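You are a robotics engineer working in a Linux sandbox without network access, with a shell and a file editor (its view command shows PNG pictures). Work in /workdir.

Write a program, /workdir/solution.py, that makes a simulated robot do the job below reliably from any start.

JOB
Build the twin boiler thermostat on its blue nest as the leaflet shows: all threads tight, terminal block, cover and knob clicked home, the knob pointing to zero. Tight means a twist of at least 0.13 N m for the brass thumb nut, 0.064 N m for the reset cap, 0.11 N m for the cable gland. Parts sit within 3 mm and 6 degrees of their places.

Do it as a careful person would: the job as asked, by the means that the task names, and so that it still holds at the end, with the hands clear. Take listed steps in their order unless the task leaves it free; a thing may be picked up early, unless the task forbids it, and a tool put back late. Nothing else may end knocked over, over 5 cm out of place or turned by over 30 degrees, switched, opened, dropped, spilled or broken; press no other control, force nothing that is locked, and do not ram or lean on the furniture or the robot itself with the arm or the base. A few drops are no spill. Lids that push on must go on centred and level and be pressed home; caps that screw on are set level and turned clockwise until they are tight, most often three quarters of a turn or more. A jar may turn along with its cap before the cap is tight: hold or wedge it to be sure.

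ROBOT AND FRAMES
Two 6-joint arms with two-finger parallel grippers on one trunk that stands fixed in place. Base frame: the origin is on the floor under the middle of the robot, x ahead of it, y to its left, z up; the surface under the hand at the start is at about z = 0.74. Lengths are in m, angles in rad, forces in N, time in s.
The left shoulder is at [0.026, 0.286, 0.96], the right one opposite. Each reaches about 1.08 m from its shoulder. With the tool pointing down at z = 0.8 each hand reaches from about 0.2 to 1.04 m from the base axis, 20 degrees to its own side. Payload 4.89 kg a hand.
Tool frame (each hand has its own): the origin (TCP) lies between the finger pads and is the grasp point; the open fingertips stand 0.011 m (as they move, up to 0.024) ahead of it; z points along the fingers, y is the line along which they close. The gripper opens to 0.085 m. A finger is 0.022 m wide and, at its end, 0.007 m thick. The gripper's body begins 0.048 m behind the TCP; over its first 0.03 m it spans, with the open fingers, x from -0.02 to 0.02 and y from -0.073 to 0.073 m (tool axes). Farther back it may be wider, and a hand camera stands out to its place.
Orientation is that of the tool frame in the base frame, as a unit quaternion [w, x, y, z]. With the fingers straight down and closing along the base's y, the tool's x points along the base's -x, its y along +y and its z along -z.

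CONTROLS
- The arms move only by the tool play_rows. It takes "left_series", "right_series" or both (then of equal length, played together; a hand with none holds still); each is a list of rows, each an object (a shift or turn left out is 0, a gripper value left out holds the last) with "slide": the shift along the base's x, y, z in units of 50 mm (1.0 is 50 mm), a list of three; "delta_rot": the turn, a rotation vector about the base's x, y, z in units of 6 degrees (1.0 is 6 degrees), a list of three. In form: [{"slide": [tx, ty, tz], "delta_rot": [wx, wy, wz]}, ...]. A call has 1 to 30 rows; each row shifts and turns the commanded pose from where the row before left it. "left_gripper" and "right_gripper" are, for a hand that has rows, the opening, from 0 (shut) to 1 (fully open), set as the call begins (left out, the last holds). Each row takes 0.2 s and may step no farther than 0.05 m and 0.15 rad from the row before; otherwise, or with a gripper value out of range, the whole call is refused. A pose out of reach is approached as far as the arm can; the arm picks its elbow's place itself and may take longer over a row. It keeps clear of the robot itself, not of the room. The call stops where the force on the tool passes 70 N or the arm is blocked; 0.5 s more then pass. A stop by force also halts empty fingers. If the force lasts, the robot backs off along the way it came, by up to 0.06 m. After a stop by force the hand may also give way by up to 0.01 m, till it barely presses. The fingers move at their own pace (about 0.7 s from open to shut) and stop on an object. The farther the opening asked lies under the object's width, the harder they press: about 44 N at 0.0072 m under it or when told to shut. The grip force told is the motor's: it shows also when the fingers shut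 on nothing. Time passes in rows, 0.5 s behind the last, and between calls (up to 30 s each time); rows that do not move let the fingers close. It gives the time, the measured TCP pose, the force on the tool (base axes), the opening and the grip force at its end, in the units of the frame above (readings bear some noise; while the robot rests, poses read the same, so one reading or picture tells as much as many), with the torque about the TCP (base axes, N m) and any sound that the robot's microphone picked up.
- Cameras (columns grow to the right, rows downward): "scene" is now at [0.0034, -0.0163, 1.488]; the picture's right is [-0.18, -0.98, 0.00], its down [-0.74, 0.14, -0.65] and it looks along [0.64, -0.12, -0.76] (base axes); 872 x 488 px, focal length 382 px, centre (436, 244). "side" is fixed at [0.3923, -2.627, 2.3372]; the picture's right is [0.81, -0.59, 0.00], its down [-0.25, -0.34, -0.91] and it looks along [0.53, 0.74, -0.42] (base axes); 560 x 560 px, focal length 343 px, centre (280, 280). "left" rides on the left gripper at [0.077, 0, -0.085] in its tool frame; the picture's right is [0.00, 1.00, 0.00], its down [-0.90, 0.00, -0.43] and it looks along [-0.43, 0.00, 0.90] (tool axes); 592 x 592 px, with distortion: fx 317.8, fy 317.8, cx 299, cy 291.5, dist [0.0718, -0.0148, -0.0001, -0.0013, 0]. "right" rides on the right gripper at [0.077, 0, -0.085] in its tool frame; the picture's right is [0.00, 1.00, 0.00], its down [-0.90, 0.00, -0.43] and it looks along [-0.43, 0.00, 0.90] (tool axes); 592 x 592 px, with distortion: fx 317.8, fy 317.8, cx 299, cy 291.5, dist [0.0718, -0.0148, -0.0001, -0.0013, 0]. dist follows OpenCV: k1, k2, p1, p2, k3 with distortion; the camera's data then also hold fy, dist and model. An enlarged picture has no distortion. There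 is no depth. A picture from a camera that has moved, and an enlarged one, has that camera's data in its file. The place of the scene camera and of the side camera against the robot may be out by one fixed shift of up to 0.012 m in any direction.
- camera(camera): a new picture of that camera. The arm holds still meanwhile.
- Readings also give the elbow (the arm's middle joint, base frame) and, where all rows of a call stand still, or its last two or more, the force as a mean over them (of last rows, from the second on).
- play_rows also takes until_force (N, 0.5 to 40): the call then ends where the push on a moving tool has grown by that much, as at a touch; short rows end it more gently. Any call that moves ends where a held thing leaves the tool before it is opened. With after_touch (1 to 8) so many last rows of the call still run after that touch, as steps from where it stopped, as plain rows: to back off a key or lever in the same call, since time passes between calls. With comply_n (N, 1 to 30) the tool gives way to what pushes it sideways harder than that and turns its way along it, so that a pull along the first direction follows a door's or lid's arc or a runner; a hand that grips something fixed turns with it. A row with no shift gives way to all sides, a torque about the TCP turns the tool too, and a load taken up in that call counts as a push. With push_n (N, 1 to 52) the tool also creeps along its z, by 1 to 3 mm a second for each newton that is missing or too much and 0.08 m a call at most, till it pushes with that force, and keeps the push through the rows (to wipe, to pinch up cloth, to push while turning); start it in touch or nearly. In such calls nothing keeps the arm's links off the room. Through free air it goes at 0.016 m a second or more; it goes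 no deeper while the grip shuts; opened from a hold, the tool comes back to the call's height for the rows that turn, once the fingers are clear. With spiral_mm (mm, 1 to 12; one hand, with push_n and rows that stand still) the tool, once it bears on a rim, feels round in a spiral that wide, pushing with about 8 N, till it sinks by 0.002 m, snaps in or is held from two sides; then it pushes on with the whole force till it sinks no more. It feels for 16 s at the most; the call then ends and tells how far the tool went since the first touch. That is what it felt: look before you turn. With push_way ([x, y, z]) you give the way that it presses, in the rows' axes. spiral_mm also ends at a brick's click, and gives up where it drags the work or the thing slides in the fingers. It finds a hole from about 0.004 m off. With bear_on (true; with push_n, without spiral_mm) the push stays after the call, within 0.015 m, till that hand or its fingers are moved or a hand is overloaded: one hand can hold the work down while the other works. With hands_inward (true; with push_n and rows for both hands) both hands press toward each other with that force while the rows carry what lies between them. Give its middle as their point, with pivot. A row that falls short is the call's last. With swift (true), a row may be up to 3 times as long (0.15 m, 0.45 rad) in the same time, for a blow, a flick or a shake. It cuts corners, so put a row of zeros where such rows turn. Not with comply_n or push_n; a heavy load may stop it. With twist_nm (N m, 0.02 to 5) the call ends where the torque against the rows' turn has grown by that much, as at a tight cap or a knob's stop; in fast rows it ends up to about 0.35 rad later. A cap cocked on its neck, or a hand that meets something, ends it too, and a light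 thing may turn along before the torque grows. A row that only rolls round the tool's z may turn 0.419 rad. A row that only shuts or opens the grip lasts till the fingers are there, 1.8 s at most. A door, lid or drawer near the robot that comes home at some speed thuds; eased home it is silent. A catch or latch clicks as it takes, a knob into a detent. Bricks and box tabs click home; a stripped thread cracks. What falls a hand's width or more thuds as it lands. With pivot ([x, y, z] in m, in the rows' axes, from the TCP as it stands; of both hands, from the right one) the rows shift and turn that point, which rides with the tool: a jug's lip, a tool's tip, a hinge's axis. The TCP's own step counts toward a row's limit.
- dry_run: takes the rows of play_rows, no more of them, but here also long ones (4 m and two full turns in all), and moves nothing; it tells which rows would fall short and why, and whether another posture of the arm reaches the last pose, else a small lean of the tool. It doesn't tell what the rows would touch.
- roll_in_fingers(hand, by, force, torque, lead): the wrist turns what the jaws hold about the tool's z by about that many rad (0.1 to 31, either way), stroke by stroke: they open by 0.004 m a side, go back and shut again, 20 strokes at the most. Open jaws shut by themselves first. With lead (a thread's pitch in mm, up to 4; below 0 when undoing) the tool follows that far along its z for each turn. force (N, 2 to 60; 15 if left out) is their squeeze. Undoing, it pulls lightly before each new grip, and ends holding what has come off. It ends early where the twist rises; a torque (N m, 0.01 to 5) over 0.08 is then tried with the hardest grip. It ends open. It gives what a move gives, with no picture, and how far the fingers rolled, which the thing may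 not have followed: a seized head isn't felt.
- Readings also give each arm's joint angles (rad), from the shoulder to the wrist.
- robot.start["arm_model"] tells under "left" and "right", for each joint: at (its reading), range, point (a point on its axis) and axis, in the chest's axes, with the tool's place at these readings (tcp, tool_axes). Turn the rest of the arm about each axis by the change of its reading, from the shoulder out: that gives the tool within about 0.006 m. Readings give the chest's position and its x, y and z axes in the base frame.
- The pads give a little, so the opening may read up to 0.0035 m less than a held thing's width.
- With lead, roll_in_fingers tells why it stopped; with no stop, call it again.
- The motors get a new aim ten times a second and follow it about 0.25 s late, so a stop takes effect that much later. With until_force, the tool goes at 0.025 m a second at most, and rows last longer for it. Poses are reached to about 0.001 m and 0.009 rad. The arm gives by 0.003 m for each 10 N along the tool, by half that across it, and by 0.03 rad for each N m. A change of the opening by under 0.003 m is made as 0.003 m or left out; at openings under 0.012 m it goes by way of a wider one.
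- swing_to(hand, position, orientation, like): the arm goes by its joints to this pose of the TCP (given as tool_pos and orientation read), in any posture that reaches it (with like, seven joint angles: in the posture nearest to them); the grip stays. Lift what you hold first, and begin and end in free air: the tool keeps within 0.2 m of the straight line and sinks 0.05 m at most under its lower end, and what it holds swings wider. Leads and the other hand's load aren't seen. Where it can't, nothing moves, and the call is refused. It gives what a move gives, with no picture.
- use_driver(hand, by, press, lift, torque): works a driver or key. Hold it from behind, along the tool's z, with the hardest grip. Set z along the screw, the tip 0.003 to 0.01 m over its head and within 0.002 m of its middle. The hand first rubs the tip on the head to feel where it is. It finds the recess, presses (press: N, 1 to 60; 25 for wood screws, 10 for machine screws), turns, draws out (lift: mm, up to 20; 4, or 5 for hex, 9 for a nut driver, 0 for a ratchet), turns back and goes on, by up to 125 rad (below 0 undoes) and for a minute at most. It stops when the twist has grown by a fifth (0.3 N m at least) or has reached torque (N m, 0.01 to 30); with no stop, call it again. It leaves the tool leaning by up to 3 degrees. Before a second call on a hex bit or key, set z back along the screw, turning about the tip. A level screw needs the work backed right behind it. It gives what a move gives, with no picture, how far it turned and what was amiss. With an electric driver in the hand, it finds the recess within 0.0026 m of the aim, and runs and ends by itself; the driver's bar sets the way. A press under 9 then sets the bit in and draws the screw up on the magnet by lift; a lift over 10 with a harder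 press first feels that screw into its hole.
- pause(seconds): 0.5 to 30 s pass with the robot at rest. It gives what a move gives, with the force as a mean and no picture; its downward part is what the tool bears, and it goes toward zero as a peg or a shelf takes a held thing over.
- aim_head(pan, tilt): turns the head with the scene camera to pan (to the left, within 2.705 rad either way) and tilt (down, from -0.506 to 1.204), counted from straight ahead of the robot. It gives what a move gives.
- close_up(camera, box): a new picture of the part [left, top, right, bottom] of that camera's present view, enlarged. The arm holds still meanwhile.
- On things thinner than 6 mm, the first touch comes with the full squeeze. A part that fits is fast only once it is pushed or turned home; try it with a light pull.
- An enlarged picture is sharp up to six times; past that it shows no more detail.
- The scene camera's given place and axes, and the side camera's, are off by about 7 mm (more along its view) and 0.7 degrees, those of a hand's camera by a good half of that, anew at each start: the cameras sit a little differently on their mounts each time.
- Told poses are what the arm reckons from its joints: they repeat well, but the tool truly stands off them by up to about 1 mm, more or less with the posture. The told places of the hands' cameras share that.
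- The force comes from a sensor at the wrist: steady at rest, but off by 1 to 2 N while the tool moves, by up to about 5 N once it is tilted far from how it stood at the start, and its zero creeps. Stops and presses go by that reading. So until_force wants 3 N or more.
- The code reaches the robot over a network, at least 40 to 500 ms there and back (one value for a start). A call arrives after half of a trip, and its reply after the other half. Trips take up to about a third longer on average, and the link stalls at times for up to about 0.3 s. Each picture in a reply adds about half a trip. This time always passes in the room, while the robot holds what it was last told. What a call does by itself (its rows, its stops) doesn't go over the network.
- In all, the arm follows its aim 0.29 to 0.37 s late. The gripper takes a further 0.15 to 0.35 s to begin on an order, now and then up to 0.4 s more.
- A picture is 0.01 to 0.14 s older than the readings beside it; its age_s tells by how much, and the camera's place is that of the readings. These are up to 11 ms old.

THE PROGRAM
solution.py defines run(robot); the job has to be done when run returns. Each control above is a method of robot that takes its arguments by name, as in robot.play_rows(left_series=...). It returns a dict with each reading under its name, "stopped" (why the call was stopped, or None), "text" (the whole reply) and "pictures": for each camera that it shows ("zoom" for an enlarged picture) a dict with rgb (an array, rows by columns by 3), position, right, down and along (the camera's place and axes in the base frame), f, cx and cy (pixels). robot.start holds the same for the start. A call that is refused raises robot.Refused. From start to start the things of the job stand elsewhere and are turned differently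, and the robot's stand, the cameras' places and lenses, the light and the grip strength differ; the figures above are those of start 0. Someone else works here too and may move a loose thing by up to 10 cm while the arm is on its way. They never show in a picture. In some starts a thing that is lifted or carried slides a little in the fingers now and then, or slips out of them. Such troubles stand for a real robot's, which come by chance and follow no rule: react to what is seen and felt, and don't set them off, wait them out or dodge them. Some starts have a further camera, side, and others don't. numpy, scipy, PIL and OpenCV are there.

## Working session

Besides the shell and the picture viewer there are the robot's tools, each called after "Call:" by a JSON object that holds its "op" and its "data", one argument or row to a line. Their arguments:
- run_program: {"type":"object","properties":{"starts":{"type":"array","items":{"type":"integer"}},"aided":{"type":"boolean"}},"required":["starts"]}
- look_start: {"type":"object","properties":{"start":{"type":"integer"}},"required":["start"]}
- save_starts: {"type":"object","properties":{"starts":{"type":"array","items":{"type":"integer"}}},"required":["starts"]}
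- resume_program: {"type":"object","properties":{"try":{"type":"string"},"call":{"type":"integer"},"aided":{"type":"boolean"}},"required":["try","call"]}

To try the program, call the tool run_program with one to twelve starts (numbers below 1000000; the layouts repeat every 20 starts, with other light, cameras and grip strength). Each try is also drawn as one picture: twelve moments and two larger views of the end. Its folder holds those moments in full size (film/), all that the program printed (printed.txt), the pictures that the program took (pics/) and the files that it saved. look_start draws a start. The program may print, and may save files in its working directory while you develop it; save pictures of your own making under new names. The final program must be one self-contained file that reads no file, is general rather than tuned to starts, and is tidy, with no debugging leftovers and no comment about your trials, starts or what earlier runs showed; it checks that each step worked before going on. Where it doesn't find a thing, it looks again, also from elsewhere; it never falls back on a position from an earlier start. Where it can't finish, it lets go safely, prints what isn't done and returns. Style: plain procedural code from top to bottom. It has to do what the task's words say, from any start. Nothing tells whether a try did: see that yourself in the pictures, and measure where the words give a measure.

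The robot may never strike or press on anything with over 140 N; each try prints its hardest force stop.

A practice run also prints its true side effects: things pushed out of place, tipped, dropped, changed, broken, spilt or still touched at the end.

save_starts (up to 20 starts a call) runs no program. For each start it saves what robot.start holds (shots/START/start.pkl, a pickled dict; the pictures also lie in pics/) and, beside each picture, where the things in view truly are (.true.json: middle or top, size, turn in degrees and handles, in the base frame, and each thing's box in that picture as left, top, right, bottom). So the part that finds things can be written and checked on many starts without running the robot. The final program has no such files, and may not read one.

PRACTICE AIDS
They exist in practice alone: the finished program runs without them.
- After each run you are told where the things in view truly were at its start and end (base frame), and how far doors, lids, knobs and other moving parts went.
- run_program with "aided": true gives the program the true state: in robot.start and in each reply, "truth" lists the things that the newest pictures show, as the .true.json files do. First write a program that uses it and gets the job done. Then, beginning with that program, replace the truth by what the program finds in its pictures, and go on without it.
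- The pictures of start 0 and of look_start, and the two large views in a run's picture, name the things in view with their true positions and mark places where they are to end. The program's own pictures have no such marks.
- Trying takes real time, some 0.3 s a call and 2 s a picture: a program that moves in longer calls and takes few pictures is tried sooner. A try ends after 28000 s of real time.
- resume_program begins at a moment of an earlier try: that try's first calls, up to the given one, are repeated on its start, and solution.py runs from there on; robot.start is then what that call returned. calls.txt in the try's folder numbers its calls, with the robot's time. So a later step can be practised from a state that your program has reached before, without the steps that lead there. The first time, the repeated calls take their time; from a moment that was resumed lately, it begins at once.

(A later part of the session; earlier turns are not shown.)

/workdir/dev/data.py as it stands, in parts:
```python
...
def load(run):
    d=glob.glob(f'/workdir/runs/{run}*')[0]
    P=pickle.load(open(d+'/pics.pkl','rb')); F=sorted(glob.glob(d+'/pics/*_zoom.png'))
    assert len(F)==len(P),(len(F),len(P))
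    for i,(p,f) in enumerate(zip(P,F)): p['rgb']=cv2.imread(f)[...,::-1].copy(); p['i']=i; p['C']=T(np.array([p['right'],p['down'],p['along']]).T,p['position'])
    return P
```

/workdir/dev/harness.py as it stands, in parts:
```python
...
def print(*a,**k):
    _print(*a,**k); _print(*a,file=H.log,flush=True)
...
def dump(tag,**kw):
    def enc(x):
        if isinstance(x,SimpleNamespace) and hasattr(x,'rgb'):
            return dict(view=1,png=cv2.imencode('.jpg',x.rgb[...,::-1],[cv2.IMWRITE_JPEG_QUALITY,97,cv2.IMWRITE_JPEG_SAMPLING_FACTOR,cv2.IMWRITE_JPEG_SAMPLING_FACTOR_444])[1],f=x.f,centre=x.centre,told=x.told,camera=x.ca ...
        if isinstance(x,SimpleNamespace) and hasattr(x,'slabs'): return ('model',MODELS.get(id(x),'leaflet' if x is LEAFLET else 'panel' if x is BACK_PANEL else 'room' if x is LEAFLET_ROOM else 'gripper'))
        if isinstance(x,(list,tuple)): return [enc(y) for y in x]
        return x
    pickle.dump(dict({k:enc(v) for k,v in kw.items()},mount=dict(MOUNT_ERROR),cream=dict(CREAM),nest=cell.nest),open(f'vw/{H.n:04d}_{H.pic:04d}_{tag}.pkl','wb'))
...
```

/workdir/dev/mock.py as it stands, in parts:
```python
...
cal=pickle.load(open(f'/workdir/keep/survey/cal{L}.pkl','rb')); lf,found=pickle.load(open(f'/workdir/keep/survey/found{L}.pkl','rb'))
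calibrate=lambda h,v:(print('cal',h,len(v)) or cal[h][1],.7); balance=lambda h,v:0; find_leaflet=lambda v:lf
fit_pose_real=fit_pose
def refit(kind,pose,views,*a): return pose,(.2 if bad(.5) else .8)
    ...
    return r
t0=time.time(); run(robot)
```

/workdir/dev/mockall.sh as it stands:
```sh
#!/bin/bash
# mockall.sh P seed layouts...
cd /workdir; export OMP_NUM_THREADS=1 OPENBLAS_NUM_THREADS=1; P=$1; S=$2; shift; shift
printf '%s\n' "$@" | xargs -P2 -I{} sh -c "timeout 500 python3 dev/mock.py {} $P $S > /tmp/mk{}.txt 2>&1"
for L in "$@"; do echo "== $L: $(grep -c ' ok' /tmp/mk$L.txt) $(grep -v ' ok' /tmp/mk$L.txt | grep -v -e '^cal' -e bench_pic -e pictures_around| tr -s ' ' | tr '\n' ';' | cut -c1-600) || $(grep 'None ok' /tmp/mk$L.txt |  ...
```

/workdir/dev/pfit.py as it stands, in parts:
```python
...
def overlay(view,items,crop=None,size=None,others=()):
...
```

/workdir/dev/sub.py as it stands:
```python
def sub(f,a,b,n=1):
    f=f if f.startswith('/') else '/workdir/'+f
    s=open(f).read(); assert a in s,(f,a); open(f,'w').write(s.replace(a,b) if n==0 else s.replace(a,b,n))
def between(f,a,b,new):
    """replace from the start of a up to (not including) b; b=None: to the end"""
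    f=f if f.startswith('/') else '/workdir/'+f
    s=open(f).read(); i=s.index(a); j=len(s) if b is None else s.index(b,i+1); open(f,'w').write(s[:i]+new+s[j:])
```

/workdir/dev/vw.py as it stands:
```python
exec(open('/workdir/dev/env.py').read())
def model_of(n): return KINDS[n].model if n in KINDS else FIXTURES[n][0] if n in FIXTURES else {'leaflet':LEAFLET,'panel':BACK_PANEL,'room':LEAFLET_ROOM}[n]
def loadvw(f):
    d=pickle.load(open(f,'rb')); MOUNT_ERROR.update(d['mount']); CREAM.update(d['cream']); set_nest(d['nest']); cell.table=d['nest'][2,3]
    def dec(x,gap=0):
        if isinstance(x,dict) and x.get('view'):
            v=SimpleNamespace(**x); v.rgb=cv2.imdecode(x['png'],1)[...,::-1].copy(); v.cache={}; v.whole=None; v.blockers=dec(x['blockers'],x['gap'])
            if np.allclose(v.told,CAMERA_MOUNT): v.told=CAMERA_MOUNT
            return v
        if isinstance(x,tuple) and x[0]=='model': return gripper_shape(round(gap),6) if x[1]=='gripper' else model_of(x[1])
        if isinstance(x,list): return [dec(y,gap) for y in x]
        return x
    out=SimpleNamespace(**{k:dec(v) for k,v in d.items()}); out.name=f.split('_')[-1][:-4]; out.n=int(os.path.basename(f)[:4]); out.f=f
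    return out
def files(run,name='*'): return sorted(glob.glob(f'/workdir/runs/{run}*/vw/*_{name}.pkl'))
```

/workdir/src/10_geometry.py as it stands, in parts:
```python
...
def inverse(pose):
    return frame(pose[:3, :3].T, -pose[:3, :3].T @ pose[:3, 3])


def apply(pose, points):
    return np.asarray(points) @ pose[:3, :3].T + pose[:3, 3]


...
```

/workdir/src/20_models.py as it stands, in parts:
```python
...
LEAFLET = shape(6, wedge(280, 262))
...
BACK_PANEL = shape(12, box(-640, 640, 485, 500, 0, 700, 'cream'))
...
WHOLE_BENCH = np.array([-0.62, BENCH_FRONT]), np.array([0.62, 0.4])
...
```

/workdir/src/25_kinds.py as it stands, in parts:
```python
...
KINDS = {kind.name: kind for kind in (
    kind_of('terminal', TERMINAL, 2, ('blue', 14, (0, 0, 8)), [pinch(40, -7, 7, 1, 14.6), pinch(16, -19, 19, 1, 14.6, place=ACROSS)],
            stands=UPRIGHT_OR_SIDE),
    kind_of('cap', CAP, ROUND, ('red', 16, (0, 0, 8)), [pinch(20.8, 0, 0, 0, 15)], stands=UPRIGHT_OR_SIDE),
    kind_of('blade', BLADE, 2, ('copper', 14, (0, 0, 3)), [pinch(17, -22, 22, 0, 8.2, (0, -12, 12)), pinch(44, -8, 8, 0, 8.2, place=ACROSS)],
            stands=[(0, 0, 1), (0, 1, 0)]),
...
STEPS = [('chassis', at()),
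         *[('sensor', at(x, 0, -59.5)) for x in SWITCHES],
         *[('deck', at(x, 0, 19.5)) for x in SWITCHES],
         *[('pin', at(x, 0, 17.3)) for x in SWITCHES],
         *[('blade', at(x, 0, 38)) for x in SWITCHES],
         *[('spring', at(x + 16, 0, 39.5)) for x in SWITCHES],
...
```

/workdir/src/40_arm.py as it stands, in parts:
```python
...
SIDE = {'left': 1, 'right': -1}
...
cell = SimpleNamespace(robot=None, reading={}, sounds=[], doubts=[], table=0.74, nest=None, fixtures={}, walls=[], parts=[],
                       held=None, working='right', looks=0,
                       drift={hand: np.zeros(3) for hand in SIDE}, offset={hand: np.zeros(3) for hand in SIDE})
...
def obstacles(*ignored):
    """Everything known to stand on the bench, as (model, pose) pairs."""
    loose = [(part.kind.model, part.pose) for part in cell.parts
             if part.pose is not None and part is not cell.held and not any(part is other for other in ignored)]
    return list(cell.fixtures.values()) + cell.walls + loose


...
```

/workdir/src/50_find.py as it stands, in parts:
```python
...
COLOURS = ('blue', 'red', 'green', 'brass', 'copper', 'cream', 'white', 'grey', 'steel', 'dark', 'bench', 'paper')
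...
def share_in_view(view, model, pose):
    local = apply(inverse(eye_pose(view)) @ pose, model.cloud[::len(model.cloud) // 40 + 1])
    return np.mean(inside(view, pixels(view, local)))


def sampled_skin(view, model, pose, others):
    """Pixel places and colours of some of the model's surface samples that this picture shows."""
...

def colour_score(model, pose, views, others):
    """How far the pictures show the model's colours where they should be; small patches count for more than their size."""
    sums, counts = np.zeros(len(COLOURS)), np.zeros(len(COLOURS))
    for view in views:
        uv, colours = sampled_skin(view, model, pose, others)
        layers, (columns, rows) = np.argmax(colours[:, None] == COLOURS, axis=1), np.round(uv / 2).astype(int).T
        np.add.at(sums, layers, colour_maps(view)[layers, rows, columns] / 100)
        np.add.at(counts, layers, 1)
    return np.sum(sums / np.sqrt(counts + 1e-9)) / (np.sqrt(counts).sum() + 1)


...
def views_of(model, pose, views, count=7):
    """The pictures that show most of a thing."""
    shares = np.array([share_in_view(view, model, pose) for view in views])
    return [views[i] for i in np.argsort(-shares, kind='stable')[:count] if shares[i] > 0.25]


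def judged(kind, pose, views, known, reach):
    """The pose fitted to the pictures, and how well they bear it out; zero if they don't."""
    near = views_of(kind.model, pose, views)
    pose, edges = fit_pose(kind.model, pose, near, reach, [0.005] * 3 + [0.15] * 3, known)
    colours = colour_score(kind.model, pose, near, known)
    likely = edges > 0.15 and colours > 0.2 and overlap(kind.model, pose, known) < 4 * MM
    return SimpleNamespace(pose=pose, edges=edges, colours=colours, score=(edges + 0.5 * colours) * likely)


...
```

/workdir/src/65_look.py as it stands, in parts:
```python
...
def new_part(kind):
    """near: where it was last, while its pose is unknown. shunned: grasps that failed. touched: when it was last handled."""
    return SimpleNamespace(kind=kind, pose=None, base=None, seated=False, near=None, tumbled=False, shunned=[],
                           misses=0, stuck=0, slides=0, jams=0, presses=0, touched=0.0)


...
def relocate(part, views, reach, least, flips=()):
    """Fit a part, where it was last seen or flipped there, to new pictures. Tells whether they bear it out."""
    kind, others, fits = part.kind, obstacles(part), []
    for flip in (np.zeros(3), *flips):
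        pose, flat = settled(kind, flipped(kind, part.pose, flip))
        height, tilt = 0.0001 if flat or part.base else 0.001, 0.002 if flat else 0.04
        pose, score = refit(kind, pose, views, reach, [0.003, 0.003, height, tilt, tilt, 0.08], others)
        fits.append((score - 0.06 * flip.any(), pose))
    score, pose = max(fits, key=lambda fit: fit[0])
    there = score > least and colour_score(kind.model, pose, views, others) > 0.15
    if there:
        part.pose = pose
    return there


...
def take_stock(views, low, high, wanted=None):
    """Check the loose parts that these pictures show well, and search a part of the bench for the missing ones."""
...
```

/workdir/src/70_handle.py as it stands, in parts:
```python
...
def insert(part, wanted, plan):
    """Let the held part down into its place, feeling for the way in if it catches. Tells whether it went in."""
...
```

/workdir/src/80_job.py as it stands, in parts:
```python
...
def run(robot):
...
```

```bash
cd /workdir; cat dev/world.py; cat > dev/stock.py <<'E'
"""redo take_stock on a dumped survey; saves keep/survey/state{L}.pkl"""
exec(open('/workdir/dev/vw.py').read())
f=sys.argv[1]; d=loadvw(f); L=int(f.split('start')[1].split('/')[0])%20
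cell.walls=[(LEAFLET,d.leaflet),(BACK_PANEL,cell.nest)]
cell.parts=[new_part(kind) for kind in KINDS.values() for name, _ in STEPS if name == kind.name]
_s=search
def search(kind,views,low,high,known,anyhow=False):
    t=time.time(); r=_s(kind,views,low,high,known,anyhow)
    q=r and inverse(cell.nest)@r.pose
    print(f'  {kind.name:9s} {time.time()-t:.0f}s',r and f'e{r.edges:.2f} c{r.colours:.2f} {(apply(q,kind.model.middle)*1000).round()} up{q[2,:3].round(2)}',flush=True); return r
take_stock(d.views,*WHOLE_BENCH)
pickle.dump(dict(parts=[(p.kind.name,p.pose) for p in cell.parts],leaflet=d.leaflet,nest=cell.nest),open(f'/workdir/keep/survey/state{L}.pkl','wb'))
truth=json.load(open(f'/workdir/shots/{L}/pics/000_scene.true.json'))['things']
ims=[]
for p in cell.parts:
    if p.pose is None: print('MISSING',p.kind.name); continue
    m=p.kind.model; known=obstacles(p); v=max(views_of(m,p.pose,d.views),key=lambda v:len(sampled_skin(v,m,p.pose,known)[0])/len(m.skin)+share_in_view(v,m,p.pose))
    ims.append(cv2.resize(overlay(v,[(m,p.pose)],1.3,300,known,rad=9),(300,300)))
ims+=[np.zeros_like(ims[0])]*(20-len(ims))
cv2.imwrite(f'/workdir/view/found{L}.jpg',np.vstack([np.hstack(ims[i:i+5]) for i in range(0,20,5)]))
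E
cat > /tmp/p.py <<'E'
import sys; sys.path.insert(0,'/workdir/dev')
from sub import *
E
cat dev/sub.py; head -c 1500 shots/10/pics/000_scene.true.json
```

```text
exec(open('/workdir/dev/env.py').read())
def world(L):
    cal=pickle.load(open(f'/workdir/keep/survey/cal{L}.pkl','rb')); N=cal['right'][1].copy(); N[:3,3]=(N[:3,3]+cal['left'][1][:3,3])/2; set_nest(N); cell.table=N[2,3]
    lf,found=pickle.load(open(f'/workdir/keep/survey/found{L}.pkl','rb'))
    cell.walls=[(LEAFLET,lf),(BACK_PANEL,N)]; cell.parts=[new_part(KINDS[n]) for n,p in found]
    for q,(n,p) in zip(cell.parts,found): q.pose=p
def where(kind,pose):
    q=inverse(cell.nest)@pose; return f"{(apply(q,kind.model.middle)*1000).round(0)} up{q[2,:3].round(2)} z{q[:3,2].round(2)}"
def tl(T): return f"{np.degrees(np.arccos(min(1,-T[2,2]))):.0f}{'^' if T[2,0]>.1 else 'v' if T[2,0]<-.1 else ''}"
def sub(f,a,b,n=1):
    f=f if f.startswith('/') else '/workdir/'+f
    s=open(f).read(); assert a in s,(f,a); open(f,'w').write(s.replace(a,b) if n==0 else s.replace(a,b,n))
def between(f,a,b,new):
    """replace from the start of a up to (not including) b; b=None: to the end"""
    f=f if f.startswith('/') else '/workdir/'+f
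    s=open(f).read(); i=s.index(a); j=len(s) if b is None else s.index(b,i+1); open(f,'w').write(s[:i]+new+s[j:])
{"time_s": 0.0, "things": [{"name": "thermostat chassis", "centre": [0.621, 0.233, 0.775], "size": [0.176, 0.058, 0.066], "yaw": 54.0, "tilt": 4, "foot_top_z": [0.74, 0.81], "box": [270, 252, 342, 302]}, {"name": "bulb sensor", "centre": [0.932, 0.362, 0.751], "size": [0.036, 0.036, 0.076], "yaw": 138.0, "tilt": 77, "foot_top_z": [0.722, 0.78], "box": [260, 190, 288, 203]}, {"name": "ceramic switch deck", "centre": [0.728, 0.424, 0.755], "size": [0.044, 0.048, 0.031], "yaw": 119.0, "tilt": 0, "foot_top_z": [0.74, 0.771], "box": [224, 241, 248, 262]}, {"name": "push pin", "centre": [0.723, 0.139, 0.75], "size": [0.012, 0.012, 0.021], "yaw": 92.0, "tilt": 0, "foot_top_z": [0.74, 0.761]}, {"name": "copper contact blade", "centre": [0.592, 0.411, 0.744], "size": [0.044, 0.017, 0.009], "yaw": 101.0, "tilt": 0, "foot_top_z": [0.74, 0.749], "box": [216, 288, 238, 300]}, {"name": "return spring", "centre": [0.733, -0.079, 0.747], "size": [0.01, 0.01, 0.014], "yaw": -97.0, "tilt": 0, "foot_top_z": [0.74, 0.754]}, {"name": "bulb sensor", "centre": [0.832, 0.181, 0.751], "size": [0.036, 0.036, 0.076], "yaw": 2.0, "tilt": 77, "foot_top_z": [0.725, 0.777], "box": [341, 207, 348, 214]}, {"name": "ceramic switch deck", "centre": [0.502, -0.22, 0.755], "size": [0.044, 0.048, 0.031], "yaw": 153.0, "tilt": 0, "foot_top_z": [0.74, 0.771], "box": [487, 292, 512, 315]}, {"name": "push pin", "centre": [0.578, 0.418, 0.75], "size": [0.012, 0.012, 0.021], "yaw": -41.0, "tilt": 0, "foot_top_z": [0.74
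```

```bash
cd /workdir; export OMP_NUM_THREADS=1 OPENBLAS_NUM_THREADS=1; cat > /tmp/p.py <<'E'
import sys; sys.path.insert(0,'/workdir/dev')
from sub import *
sub('src/50_find.py','''def colour_score(model, pose, views, others):
    """How far the pictures show the model's colours where they should be; small patches count for more than their size."""
    sums, counts = np.zeros(len(COLOURS)), np.zeros(len(COLOURS))
    for view in views:
        uv, colours = sampled_skin(view, model, pose, others)''','''def colour_score(kind, pose, views, others):
    """How far the pictures show a part's colours where they should be; small patches count for more than their size.
    A part without a telling colour, which mirrors its surroundings, gets a middling score."""
    if kind.mark[0] is None:
        return 0.5
    sums, counts = np.zeros(len(COLOURS)), np.zeros(len(COLOURS))
    for view in views:
        uv, colours = sampled_skin(view, kind.model, pose, others)''')
sub('src/50_find.py','colour_score(kind.model, pose, near, known)','colour_score(kind, pose, near, known)')
sub('src/65_look.py','colour_score(kind.model, pose, views, others)','colour_score(kind, pose, views, others)')
E
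python3 /tmp/p.py; ls runs/013*/vw/; for s in 30 31 33 34 37 38 39; do echo runs/013_start$s/vw/*stock.pkl; done | xargs -P2 -I{} sh -c 'python3 dev/stock.py {} > /tmp/st$(echo {} | cut -c15-16).txt 2>&1'; for s in 30 31 33 34 37 38 39; do echo == $s; cat /tmp/st$s.txt; done
```

```text
runs/013_start30/vw/:
0051_0000_stock.pkl

runs/013_start31/vw/:
0051_0000_stock.pkl

runs/013_start33/vw/:
0049_0000_stock.pkl

runs/013_start34/vw/:
0051_0000_stock.pkl

runs/013_start37/vw/:
0051_0000_stock.pkl

runs/013_start38/vw/:
0051_0000_stock.pkl

runs/013_start39/vw/:
0051_0000_stock.pkl
== 30
  terminal  1s e0.75 c0.65 [334. -54.   8.] up[-0.01 -0.    1.  ]
  cap       1s e0.79 c0.95 [ 377. -168.    8.] up[-0.01 -0.02  1.  ]
  blade     2s e0.48 c0.83 [-189.  -25.    4.] up[-0. -0.  1.]
  blade     1s e0.45 c0.80 [-461.  -78.    4.] up[0.01 0.01 1.  ]
  pin       1s e0.61 c0.92 [-189.   53.   10.] up[-0.  0.  1.]
  pin       1s e0.62 c0.88 [-468.  -92.   10.] up[-0.    0.02  1.  ]
  spring    1s e0.48 c0.90 [ -1. 163.   7.] up[-0.07  0.    1.  ]
  spring    1s e0.49 c0.81 [29. 63.  7.] up[-0.02  0.01  1.  ]
  nut       1s e0.60 c0.92 [ 273. -173.    5.] up[-0.04 -0.02  1.  ]
  nut       1s e0.58 c0.79 [251. -81.   5.] up[-0.04 -0.01  1.  ]
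  chassis   5s e0.44 c0.90 [-283.  -49.   35.] up[0.01 0.06 1.  ]
  bridge    4s e0.47 c0.75 [-87.  96.  23.] up[-0.06 -0.01  1.  ]
  cover     3s e0.52 c0.80 [300. 144.  29.] up[-0.01  1.    0.  ]
  deck      1s e0.67 c0.63 [ 170. -168.   15.] up[0.01 0.   1.  ]
  deck      1s e0.60 c0.61 [-475.   59.   15.] up[ 0.01 -0.01  1.  ]
  sensor    2s e0.48 c0.50 [-230.  162.   12.] up[ 0.97 -0.04  0.22]
  sensor    2s e0.39 c0.40 [-412.  263.   11.] up[ 0.97 -0.09  0.21]
  gland     2s e0.61 c0.91 [110. 167.  12.] up[ 1.    0.02 -0.03]
  knob      1s e0.63 c0.33 [372.  10.  10.] up[ 0. -0.  1.]
  bezel     1s e0.74 c0.50 [411. 113.   4.] up[ 0. -0.  1.]
== 31
  terminal  1s e0.78 c0.70 [ 251. -124.    8.] up[-0.01  0.    1.  ]
  cap       1s e0.86 c0.96 [293.  30.   8.] up[ 0.01 -0.01  1.  ]
  blade     1s e0.59 c0.86 [-483.  123.    4.] up[-0.    0.02  1.  ]
  blade     1s e0.57 c0.86 [-354. -174.    4.] up[ 0.   -0.04  1.  ]
  pin       1s e0.75 c0.91 [-138.   82.   10.] up[-0.    0.01  1.  ]
  pin       1s e0.70 c0.90 [-359.  -81.   10.] up[-0. -0.  1.]
  spring    1s e0.62 c0.88 [235. -86.   7.] up[-0.01 -0.    1.  ]
  spring    1s e0.60 c0.89 [153. -29.   7.] up[-0.01  0.02  1.  ]
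  nut       1s e0.59 c0.95 [-116.  -99.    5.] up[0.02 0.03 1.  ]
  nut       1s e0.65 c0.77 [ 383. -139.    5.] up[-0.02 -0.02  1.  ]
  chassis   4s e0.52 c0.90 [-138. -177.   33.] up[0. 0. 1.]
  bridge    3s e0.51 c0.78 [  46. -183.   19.] up[-0.   -0.01  1.  ]
  cover     4s e0.57 c0.94 [125.  98.  29.] up[ 0.01 -1.   -0.  ]
  deck      1s e0.71 c0.62 [-427. -165.   15.] up[-0.01  0.01  1.  ]
  deck      1s e0.69 c0.67 [-255.  142.   15.] up[-0.01  0.    1.  ]
  sensor    3s e0.53 c0.74 [  0. -35.  15.] up[0.91 0.25 0.35]
  sensor    2s e0.43 c0.59 [-485.   25.   11.] up[0.98 0.08 0.19]
  gland     2s e0.68 c0.85 [ 79. -92.  12.] up[ 1.    0.01 -0.03]
  knob      1s e0.70 c0.66 [330. 198.  10.] up[ 0.02 -0.02  1.  ]
  bezel     1s e0.72 c0.50 [473.  29.   3.] up[ 0. -0.  1.]
== 33
  terminal  1s e0.81 c0.68 [ 128. -157.    8.] up[0.   0.01 1.  ]
  cap       1s e0.84 c0.96 [165.  42.   8.] up[ 0.01 -0.01  1.  ]
  blade     1s e0.61 c0.81 [-224.  145.    4.] up[-0.01 -0.01  1.  ]
  blade     1s e0.55 c0.81 [-346.   72.    4.] up[ 0.01 -0.01  1.  ]
  pin       1s e0.78 c0.92 [-446. -142.   10.] up[0.01 0.01 1.  ]
  pin       1s e0.76 c0.93 [-50. -46.  10.] up[-0.01 -0.    1.  ]
  spring    1s e0.57 c0.93 [ 98. 115.   7.] up[ 0.   -0.01  1.  ]
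  spring    1s e0.58 c0.90 [ 340. -174.    7.] up[ 0.   -0.01  1.  ]
  nut       1s e0.68 c0.96 [ 18. 158.   5.] up[ 0.05 -0.01  1.  ]
  nut       1s e0.66 c0.95 [-82. -94.   5.] up[-0.03 -0.    1.  ]
  chassis   4s e0.54 c0.88 [-235. -125.   43.] up[-0.  0.  1.]
  bridge    4s e0.60 c0.84 [-24.  78.  18.] up[-0.   -0.01  1.  ]
  cover     3s e0.56 c0.95 [312.  76.  29.] up[-0.    1.   -0.01]
  deck      1s e0.70 c0.73 [-433.  236.   15.] up[-0. -0.  1.]
  deck      1s e0.71 c0.65 [-369. -148.   15.] up[0. 0. 1.]
  sensor    3s e0.52 c0.61 [-206.  -26.   12.] up[0.97 0.12 0.19]
  sensor    2s e0.48 c0.59 [-445.  -60.   12.] up[ 0.96 -0.2   0.2 ]
  gland     2s e0.70 c0.94 [112.  74.  11.] up[ 0.51 -0.86 -0.02]
  knob      1s e0.66 c0.62 [ 427. -124.   11.] up[-0.01 -0.    1.  ]
  bezel     1s e0.70 c0.50 [ 257. -111.    4.] up[-0. -0.  1.]
== 34
  terminal  1s e0.76 c0.69 [274. -91.   8.] up[0.01 0.   1.  ]
  cap       1s e0.86 c0.97 [335.  78.   8.] up[0.01 0.   1.  ]
  blade     2s e0.60 c0.83 [-152.   10.    4.] up[-0.01  0.04  1.  ]
  blade     1s e0.52 c0.83 [-262.   42.    4.] up[0.01 0.02 1.  ]
  pin       1s e0.72 c0.93 [-85. 115.  10.] up[0.01 0.   1.  ]
  pin       1s e0.69 c0.92 [-203.   45.   10.] up[-0.01 -0.01  1.  ]
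  spring    1s e0.62 c0.93 [455. -53.   7.] up[-0. -0.  1.]
  spring    1s e0.56 c0.91 [144.  90.   7.] up[-0.04  0.01  1.  ]
  nut       1s e0.62 c0.95 [166.  36.   5.] up[0.06 0.03 1.  ]
  nut       1s e0.60 c0.93 [  97. -165.    5.] up[-0.02 -0.    1.  ]
  chassis   4s e0.55 c0.84 [-190.  -96.   40.] up[0.02 0.22 0.98]
  bridge    3s e0.57 c0.77 [ 150. -106.   19.] up[0. 0. 1.]
  cover     2s e0.54 c0.94 [296. 207.  29.] up[-0.   -1.   -0.01]
  deck      1s e0.65 c0.75 [-448.  147.   15.] up[-0.01  0.02  1.  ]
  deck      1s e0.48 c0.71 [-314.  220.   15.] up[-0.03 -0.    1.  ]
  sensor    3s e0.52 c0.60 [ 31. 173.  11.] up[0.97 0.15 0.22]
  sensor    3s e0.43 c0.45 [-213.  147.   10.] up[ 0.95 -0.22  0.2 ]
  gland     2s e0.65 c0.92 [326. -16.  12.] up[ 0.5  -0.87 -0.03]
  knob      1s e0.64 c0.56 [280.  81.  11.] up[ 0.01 -0.01  1.  ]
  bezel     1s e0.72 c0.50 [406.  -4.   4.] up[-0. -0.  1.]
== 37
  terminal  1s e0.80 c0.69 [410. -78.   9.] up[-0.   -0.01  1.  ]
  cap       1s e0.78 c0.95 [ 377. -133.    9.] up[ 0.01 -0.    1.  ]
  blade     2s e0.61 c0.82 [-330.  -48.    4.] up[-0.    0.01  1.  ]
  blade     1s e0.55 c0.73 [-305.   20.    4.] up[-0. -0.  1.]
  pin       1s e0.78 c0.92 [-449. -147.   10.] up[-0.    0.01  1.  ]
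  pin       1s e0.77 c0.92 [-469. -117.   10.] up[0.   0.01 1.  ]
  spring    1s e0.62 c0.84 [ 31. -83.   7.] up[-0.01  0.    1.  ]
  spring    1s e0.58 c0.83 [-92. -74.   7.] up[ 0.   -0.01  1.  ]
  nut       1s e0.62 c0.95 [105. -63.   5.] up[-0.01 -0.02  1.  ]
  nut       1s e0.51 c0.80 [-174.   23.    5.] up[0.05 0.02 1.  ]
  chassis   4s e0.52 c0.86 [-208.   -2.   41.] up[ 0.05 -0.12  0.99]
  bridge    4s e0.60 c0.83 [-44. 150.  18.] up[0.   0.01 1.  ]
  cover     3s e0.53 c0.93 [240. 111.  29.] up[ 0.01  1.   -0.  ]
  deck      1s e0.71 c0.67 [-340.  233.   15.] up[0.01 0.01 1.  ]
  deck      1s e0.69 c0.64 [-361. -137.   15.] up[-0.01  0.    1.  ]
  sensor    3s e0.53 c0.44 [-404.   74.   11.] up[0.97 0.04 0.22]
  sensor    2s e0.40 c0.45 [-193.  134.   11.] up[0.96 0.17 0.2 ]
  gland     1s e0.73 c0.92 [ 104. -147.   12.] up[ 0.51 -0.86 -0.02]
  knob      1s e0.68 c0.53 [ 494. -114.   11.] up[0.   0.01 1.  ]
  bezel     1s e0.78 c0.50 [440. 128.   4.] up[-0. -0.  1.]
== 38
  terminal  2s e0.59 c0.64 [121. 112.   8.] up[-0.01  0.01  1.  ]
  cap       1s e0.73 c0.94 [109.  71.   8.] up[0. 0. 1.]
  blade     2s e0.50 c0.84 [-443.  147.    4.] up[0.   0.04 1.  ]
  blade     2s e0.49 c0.83 [-47. 124.   4.] up[0.   0.01 1.  ]
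  pin       1s e0.70 c0.90 [-93. -62.  10.] up[ 0.01 -0.    1.  ]
  pin       1s e0.66 c0.86 [-205. -104.   10.] up[-0.01 -0.    1.  ]
  spring    1s e0.55 c0.84 [419. -45.   7.] up[-0.   -0.01  1.  ]
  spring    1s e0.51 c0.87 [ 37. 122.   7.] up[ 0.01 -0.03  1.  ]
  nut       1s e0.63 c0.94 [230. -76.   5.] up[ 0.02 -0.02  1.  ]
  nut       1s e0.58 c0.93 [415. 124.   5.] up[0.03 0.03 1.  ]
  chassis   3s e0.47 c0.77 [-379.  183.   33.] up[-0.    0.01  1.  ]
  bridge    4s e0.46 c0.78 [ -12. -154.   27.] up[-0.12  0.01  0.99]
  cover     3s e0.48 c0.74 [262.  98.  38.] up[-0. -0.  1.]
  deck      1s e0.62 c0.59 [-145.  -60.   15.] up[-0.  0.  1.]
  deck      1s e0.62 c0.60 [-450. -119.   15.] up[0.01 0.   1.  ]
  sensor    3s e0.46 c0.51 [-479.  -18.   11.] up[0.95 0.22 0.23]
  sensor    3s e0.42 c0.56 [-254.   23.   11.] up[0.97 0.1  0.24]
  gland     2s e0.65 c0.90 [ 138. -149.   12.] up[ 1.   -0.   -0.02]
  knob      1s e0.64 c0.39 [ 402. -120.   11.] up[-0.01  0.    1.  ]
  bezel     1s e0.58 c0.50 [480. 108.   4.] up[-0.02  0.02  1.  ]
== 39
  terminal  2s e0.76 c0.67 [165.  46.   8.] up[-0.01  0.    1.  ]
  cap       1s e0.83 c0.96 [277. -90.   8.] up[-0.01  0.    1.  ]
  blade     2s e0.60 c0.78 [-430.  126.    5.] up[ 0.   -0.01  1.  ]
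  blade     1s e0.58 c0.80 [-107. -174.    4.] up[ 0. -0.  1.]
  pin       1s e0.78 c0.91 [-79. -79.  10.] up[0.01 0.   1.  ]
  pin       1s e0.77 c0.91 [-278.  -20.   10.] up[0.   0.01 1.  ]
  spring    1s e0.62 c0.87 [ 74. -85.   7.] up[0.01 0.   1.  ]
  spring    1s e0.57 c0.87 [310.  -5.   7.] up[-0.01 -0.02  1.  ]
  nut       1s e0.67 c0.95 [296.  51.   5.] up[ 0.05 -0.01  1.  ]
  nut       1s e0.68 c0.74 [377.  48.   5.] up[ 0.03 -0.01  1.  ]
  chassis   4s e0.55 c0.91 [-193.  -92.   40.] up[0.02 0.2  0.98]
  bridge    3s e0.60 c0.87 [  65. -163.   26.] up[ 0.06 -0.21  0.98]
  cover     4s e0.54 c0.89 [128. 147.  29.] up[ 0. -1.  0.]
  deck      1s e0.77 c0.68 [-422. -149.   15.] up[0.01 0.   1.  ]
  deck      1s e0.71 c0.68 [-304.  217.   15.] up[0.   0.01 1.  ]
  sensor    3s e0.50 c0.55 [-36.   4.  19.] up[ 0.97 -0.1   0.22]
  sensor    3s e0.48 c0.53 [-27. 178.  11.] up[0.97 0.13 0.21]
  gland     1s e0.68 c0.94 [ 413. -145.   11.] up[ 1.   -0.01 -0.02]
  knob      1s e0.66 c0.41 [280. 107.  11.] up[0.01 0.01 1.  ]
  bezel     1s e0.69 c0.50 [129. -67.   4.] up[0. 0. 1.]
```

```bash
cd /workdir; export OMP_NUM_THREADS=1 OPENBLAS_NUM_THREADS=1; cat > /tmp/p.py <<'E'
import sys; sys.path.insert(0,'/workdir/dev')
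from sub import *
between('dev/mock.py',"cal=pickle.load","fit_pose_real","""if os.path.exists(f'/workdir/keep/survey/state{L}.pkl'):
    _d=pickle.load(open(f'/workdir/keep/survey/state{L}.pkl','rb')); lf,found,N=_d['leaflet'],_d['parts'],_d['nest']; cal={h:(0,N) for h in SIDE}
else: cal=pickle.load(open(f'/workdir/keep/survey/cal{L}.pkl','rb')); lf,found=pickle.load(open(f'/workdir/keep/survey/found{L}.pkl','rb'))
calibrate=lambda h,v:(print('cal',h,len(v)) or cal[h][1],.7); balance=lambda h,v:0; find_leaflet=lambda v:lf; find_nest=lambda v:cal['right'][1]
""")
sub('dev/mock.py',"t0=time.time(); run(robot)","t0=time.time(); run(robot)\nimport resource; print('rss',resource.getrusage(0).ru_maxrss//1024)")
E
python3 /tmp/p.py; time dev/mockall.sh 0 0 10 11 13 14 17 18 19 12
```

```text
== 10: 27  move_away bridge ; dump /tmp/noplan10_53.pkl;The thermostat is built.;rss 162; || bridge cover cover  [654 t1012 r44] knob right -> nest ok
== 11: 26  move_away sensor ; dump /tmp/noplan11_53.pkl;The thermostat is built.;rss 161; || cover cover gland  [631 t961 r41] knob right -> nest ok
== 13: 28  move_away pin ; dump /tmp/noplan13_51.pkl;The thermostat is built.;rss 161; || blade bridge cover cover  [670 t995 r50] knob right -> nest ok
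== 14: 26  dump /tmp/noplan14_261.pkl; look_for blade ;The thermostat is built.;rss 160; || sensor cover cover  [639 t950 r43] knob right -> nest ok
== 17: 26 The thermostat is built.;rss 163; || sensor cover cover  [631 t945 r42] knob right -> nest ok
== 18: 25 The thermostat is built.;rss 160; || sensor terminal  [614 t915 r35] knob right -> nest ok
== 19: 26  move_away sensor ; dump /tmp/noplan19_53.pkl;The thermostat is built.;rss 158; || terminal cover cover  [631 t958 r43] knob right -> nest ok
== 12: 27 The thermostat is built.;rss 161; || sensor cover cover gland  [637 t951 r46] knob right -> nest ok
real	2m58.737s
user	5m45.503s
sys	0m1.196s
```

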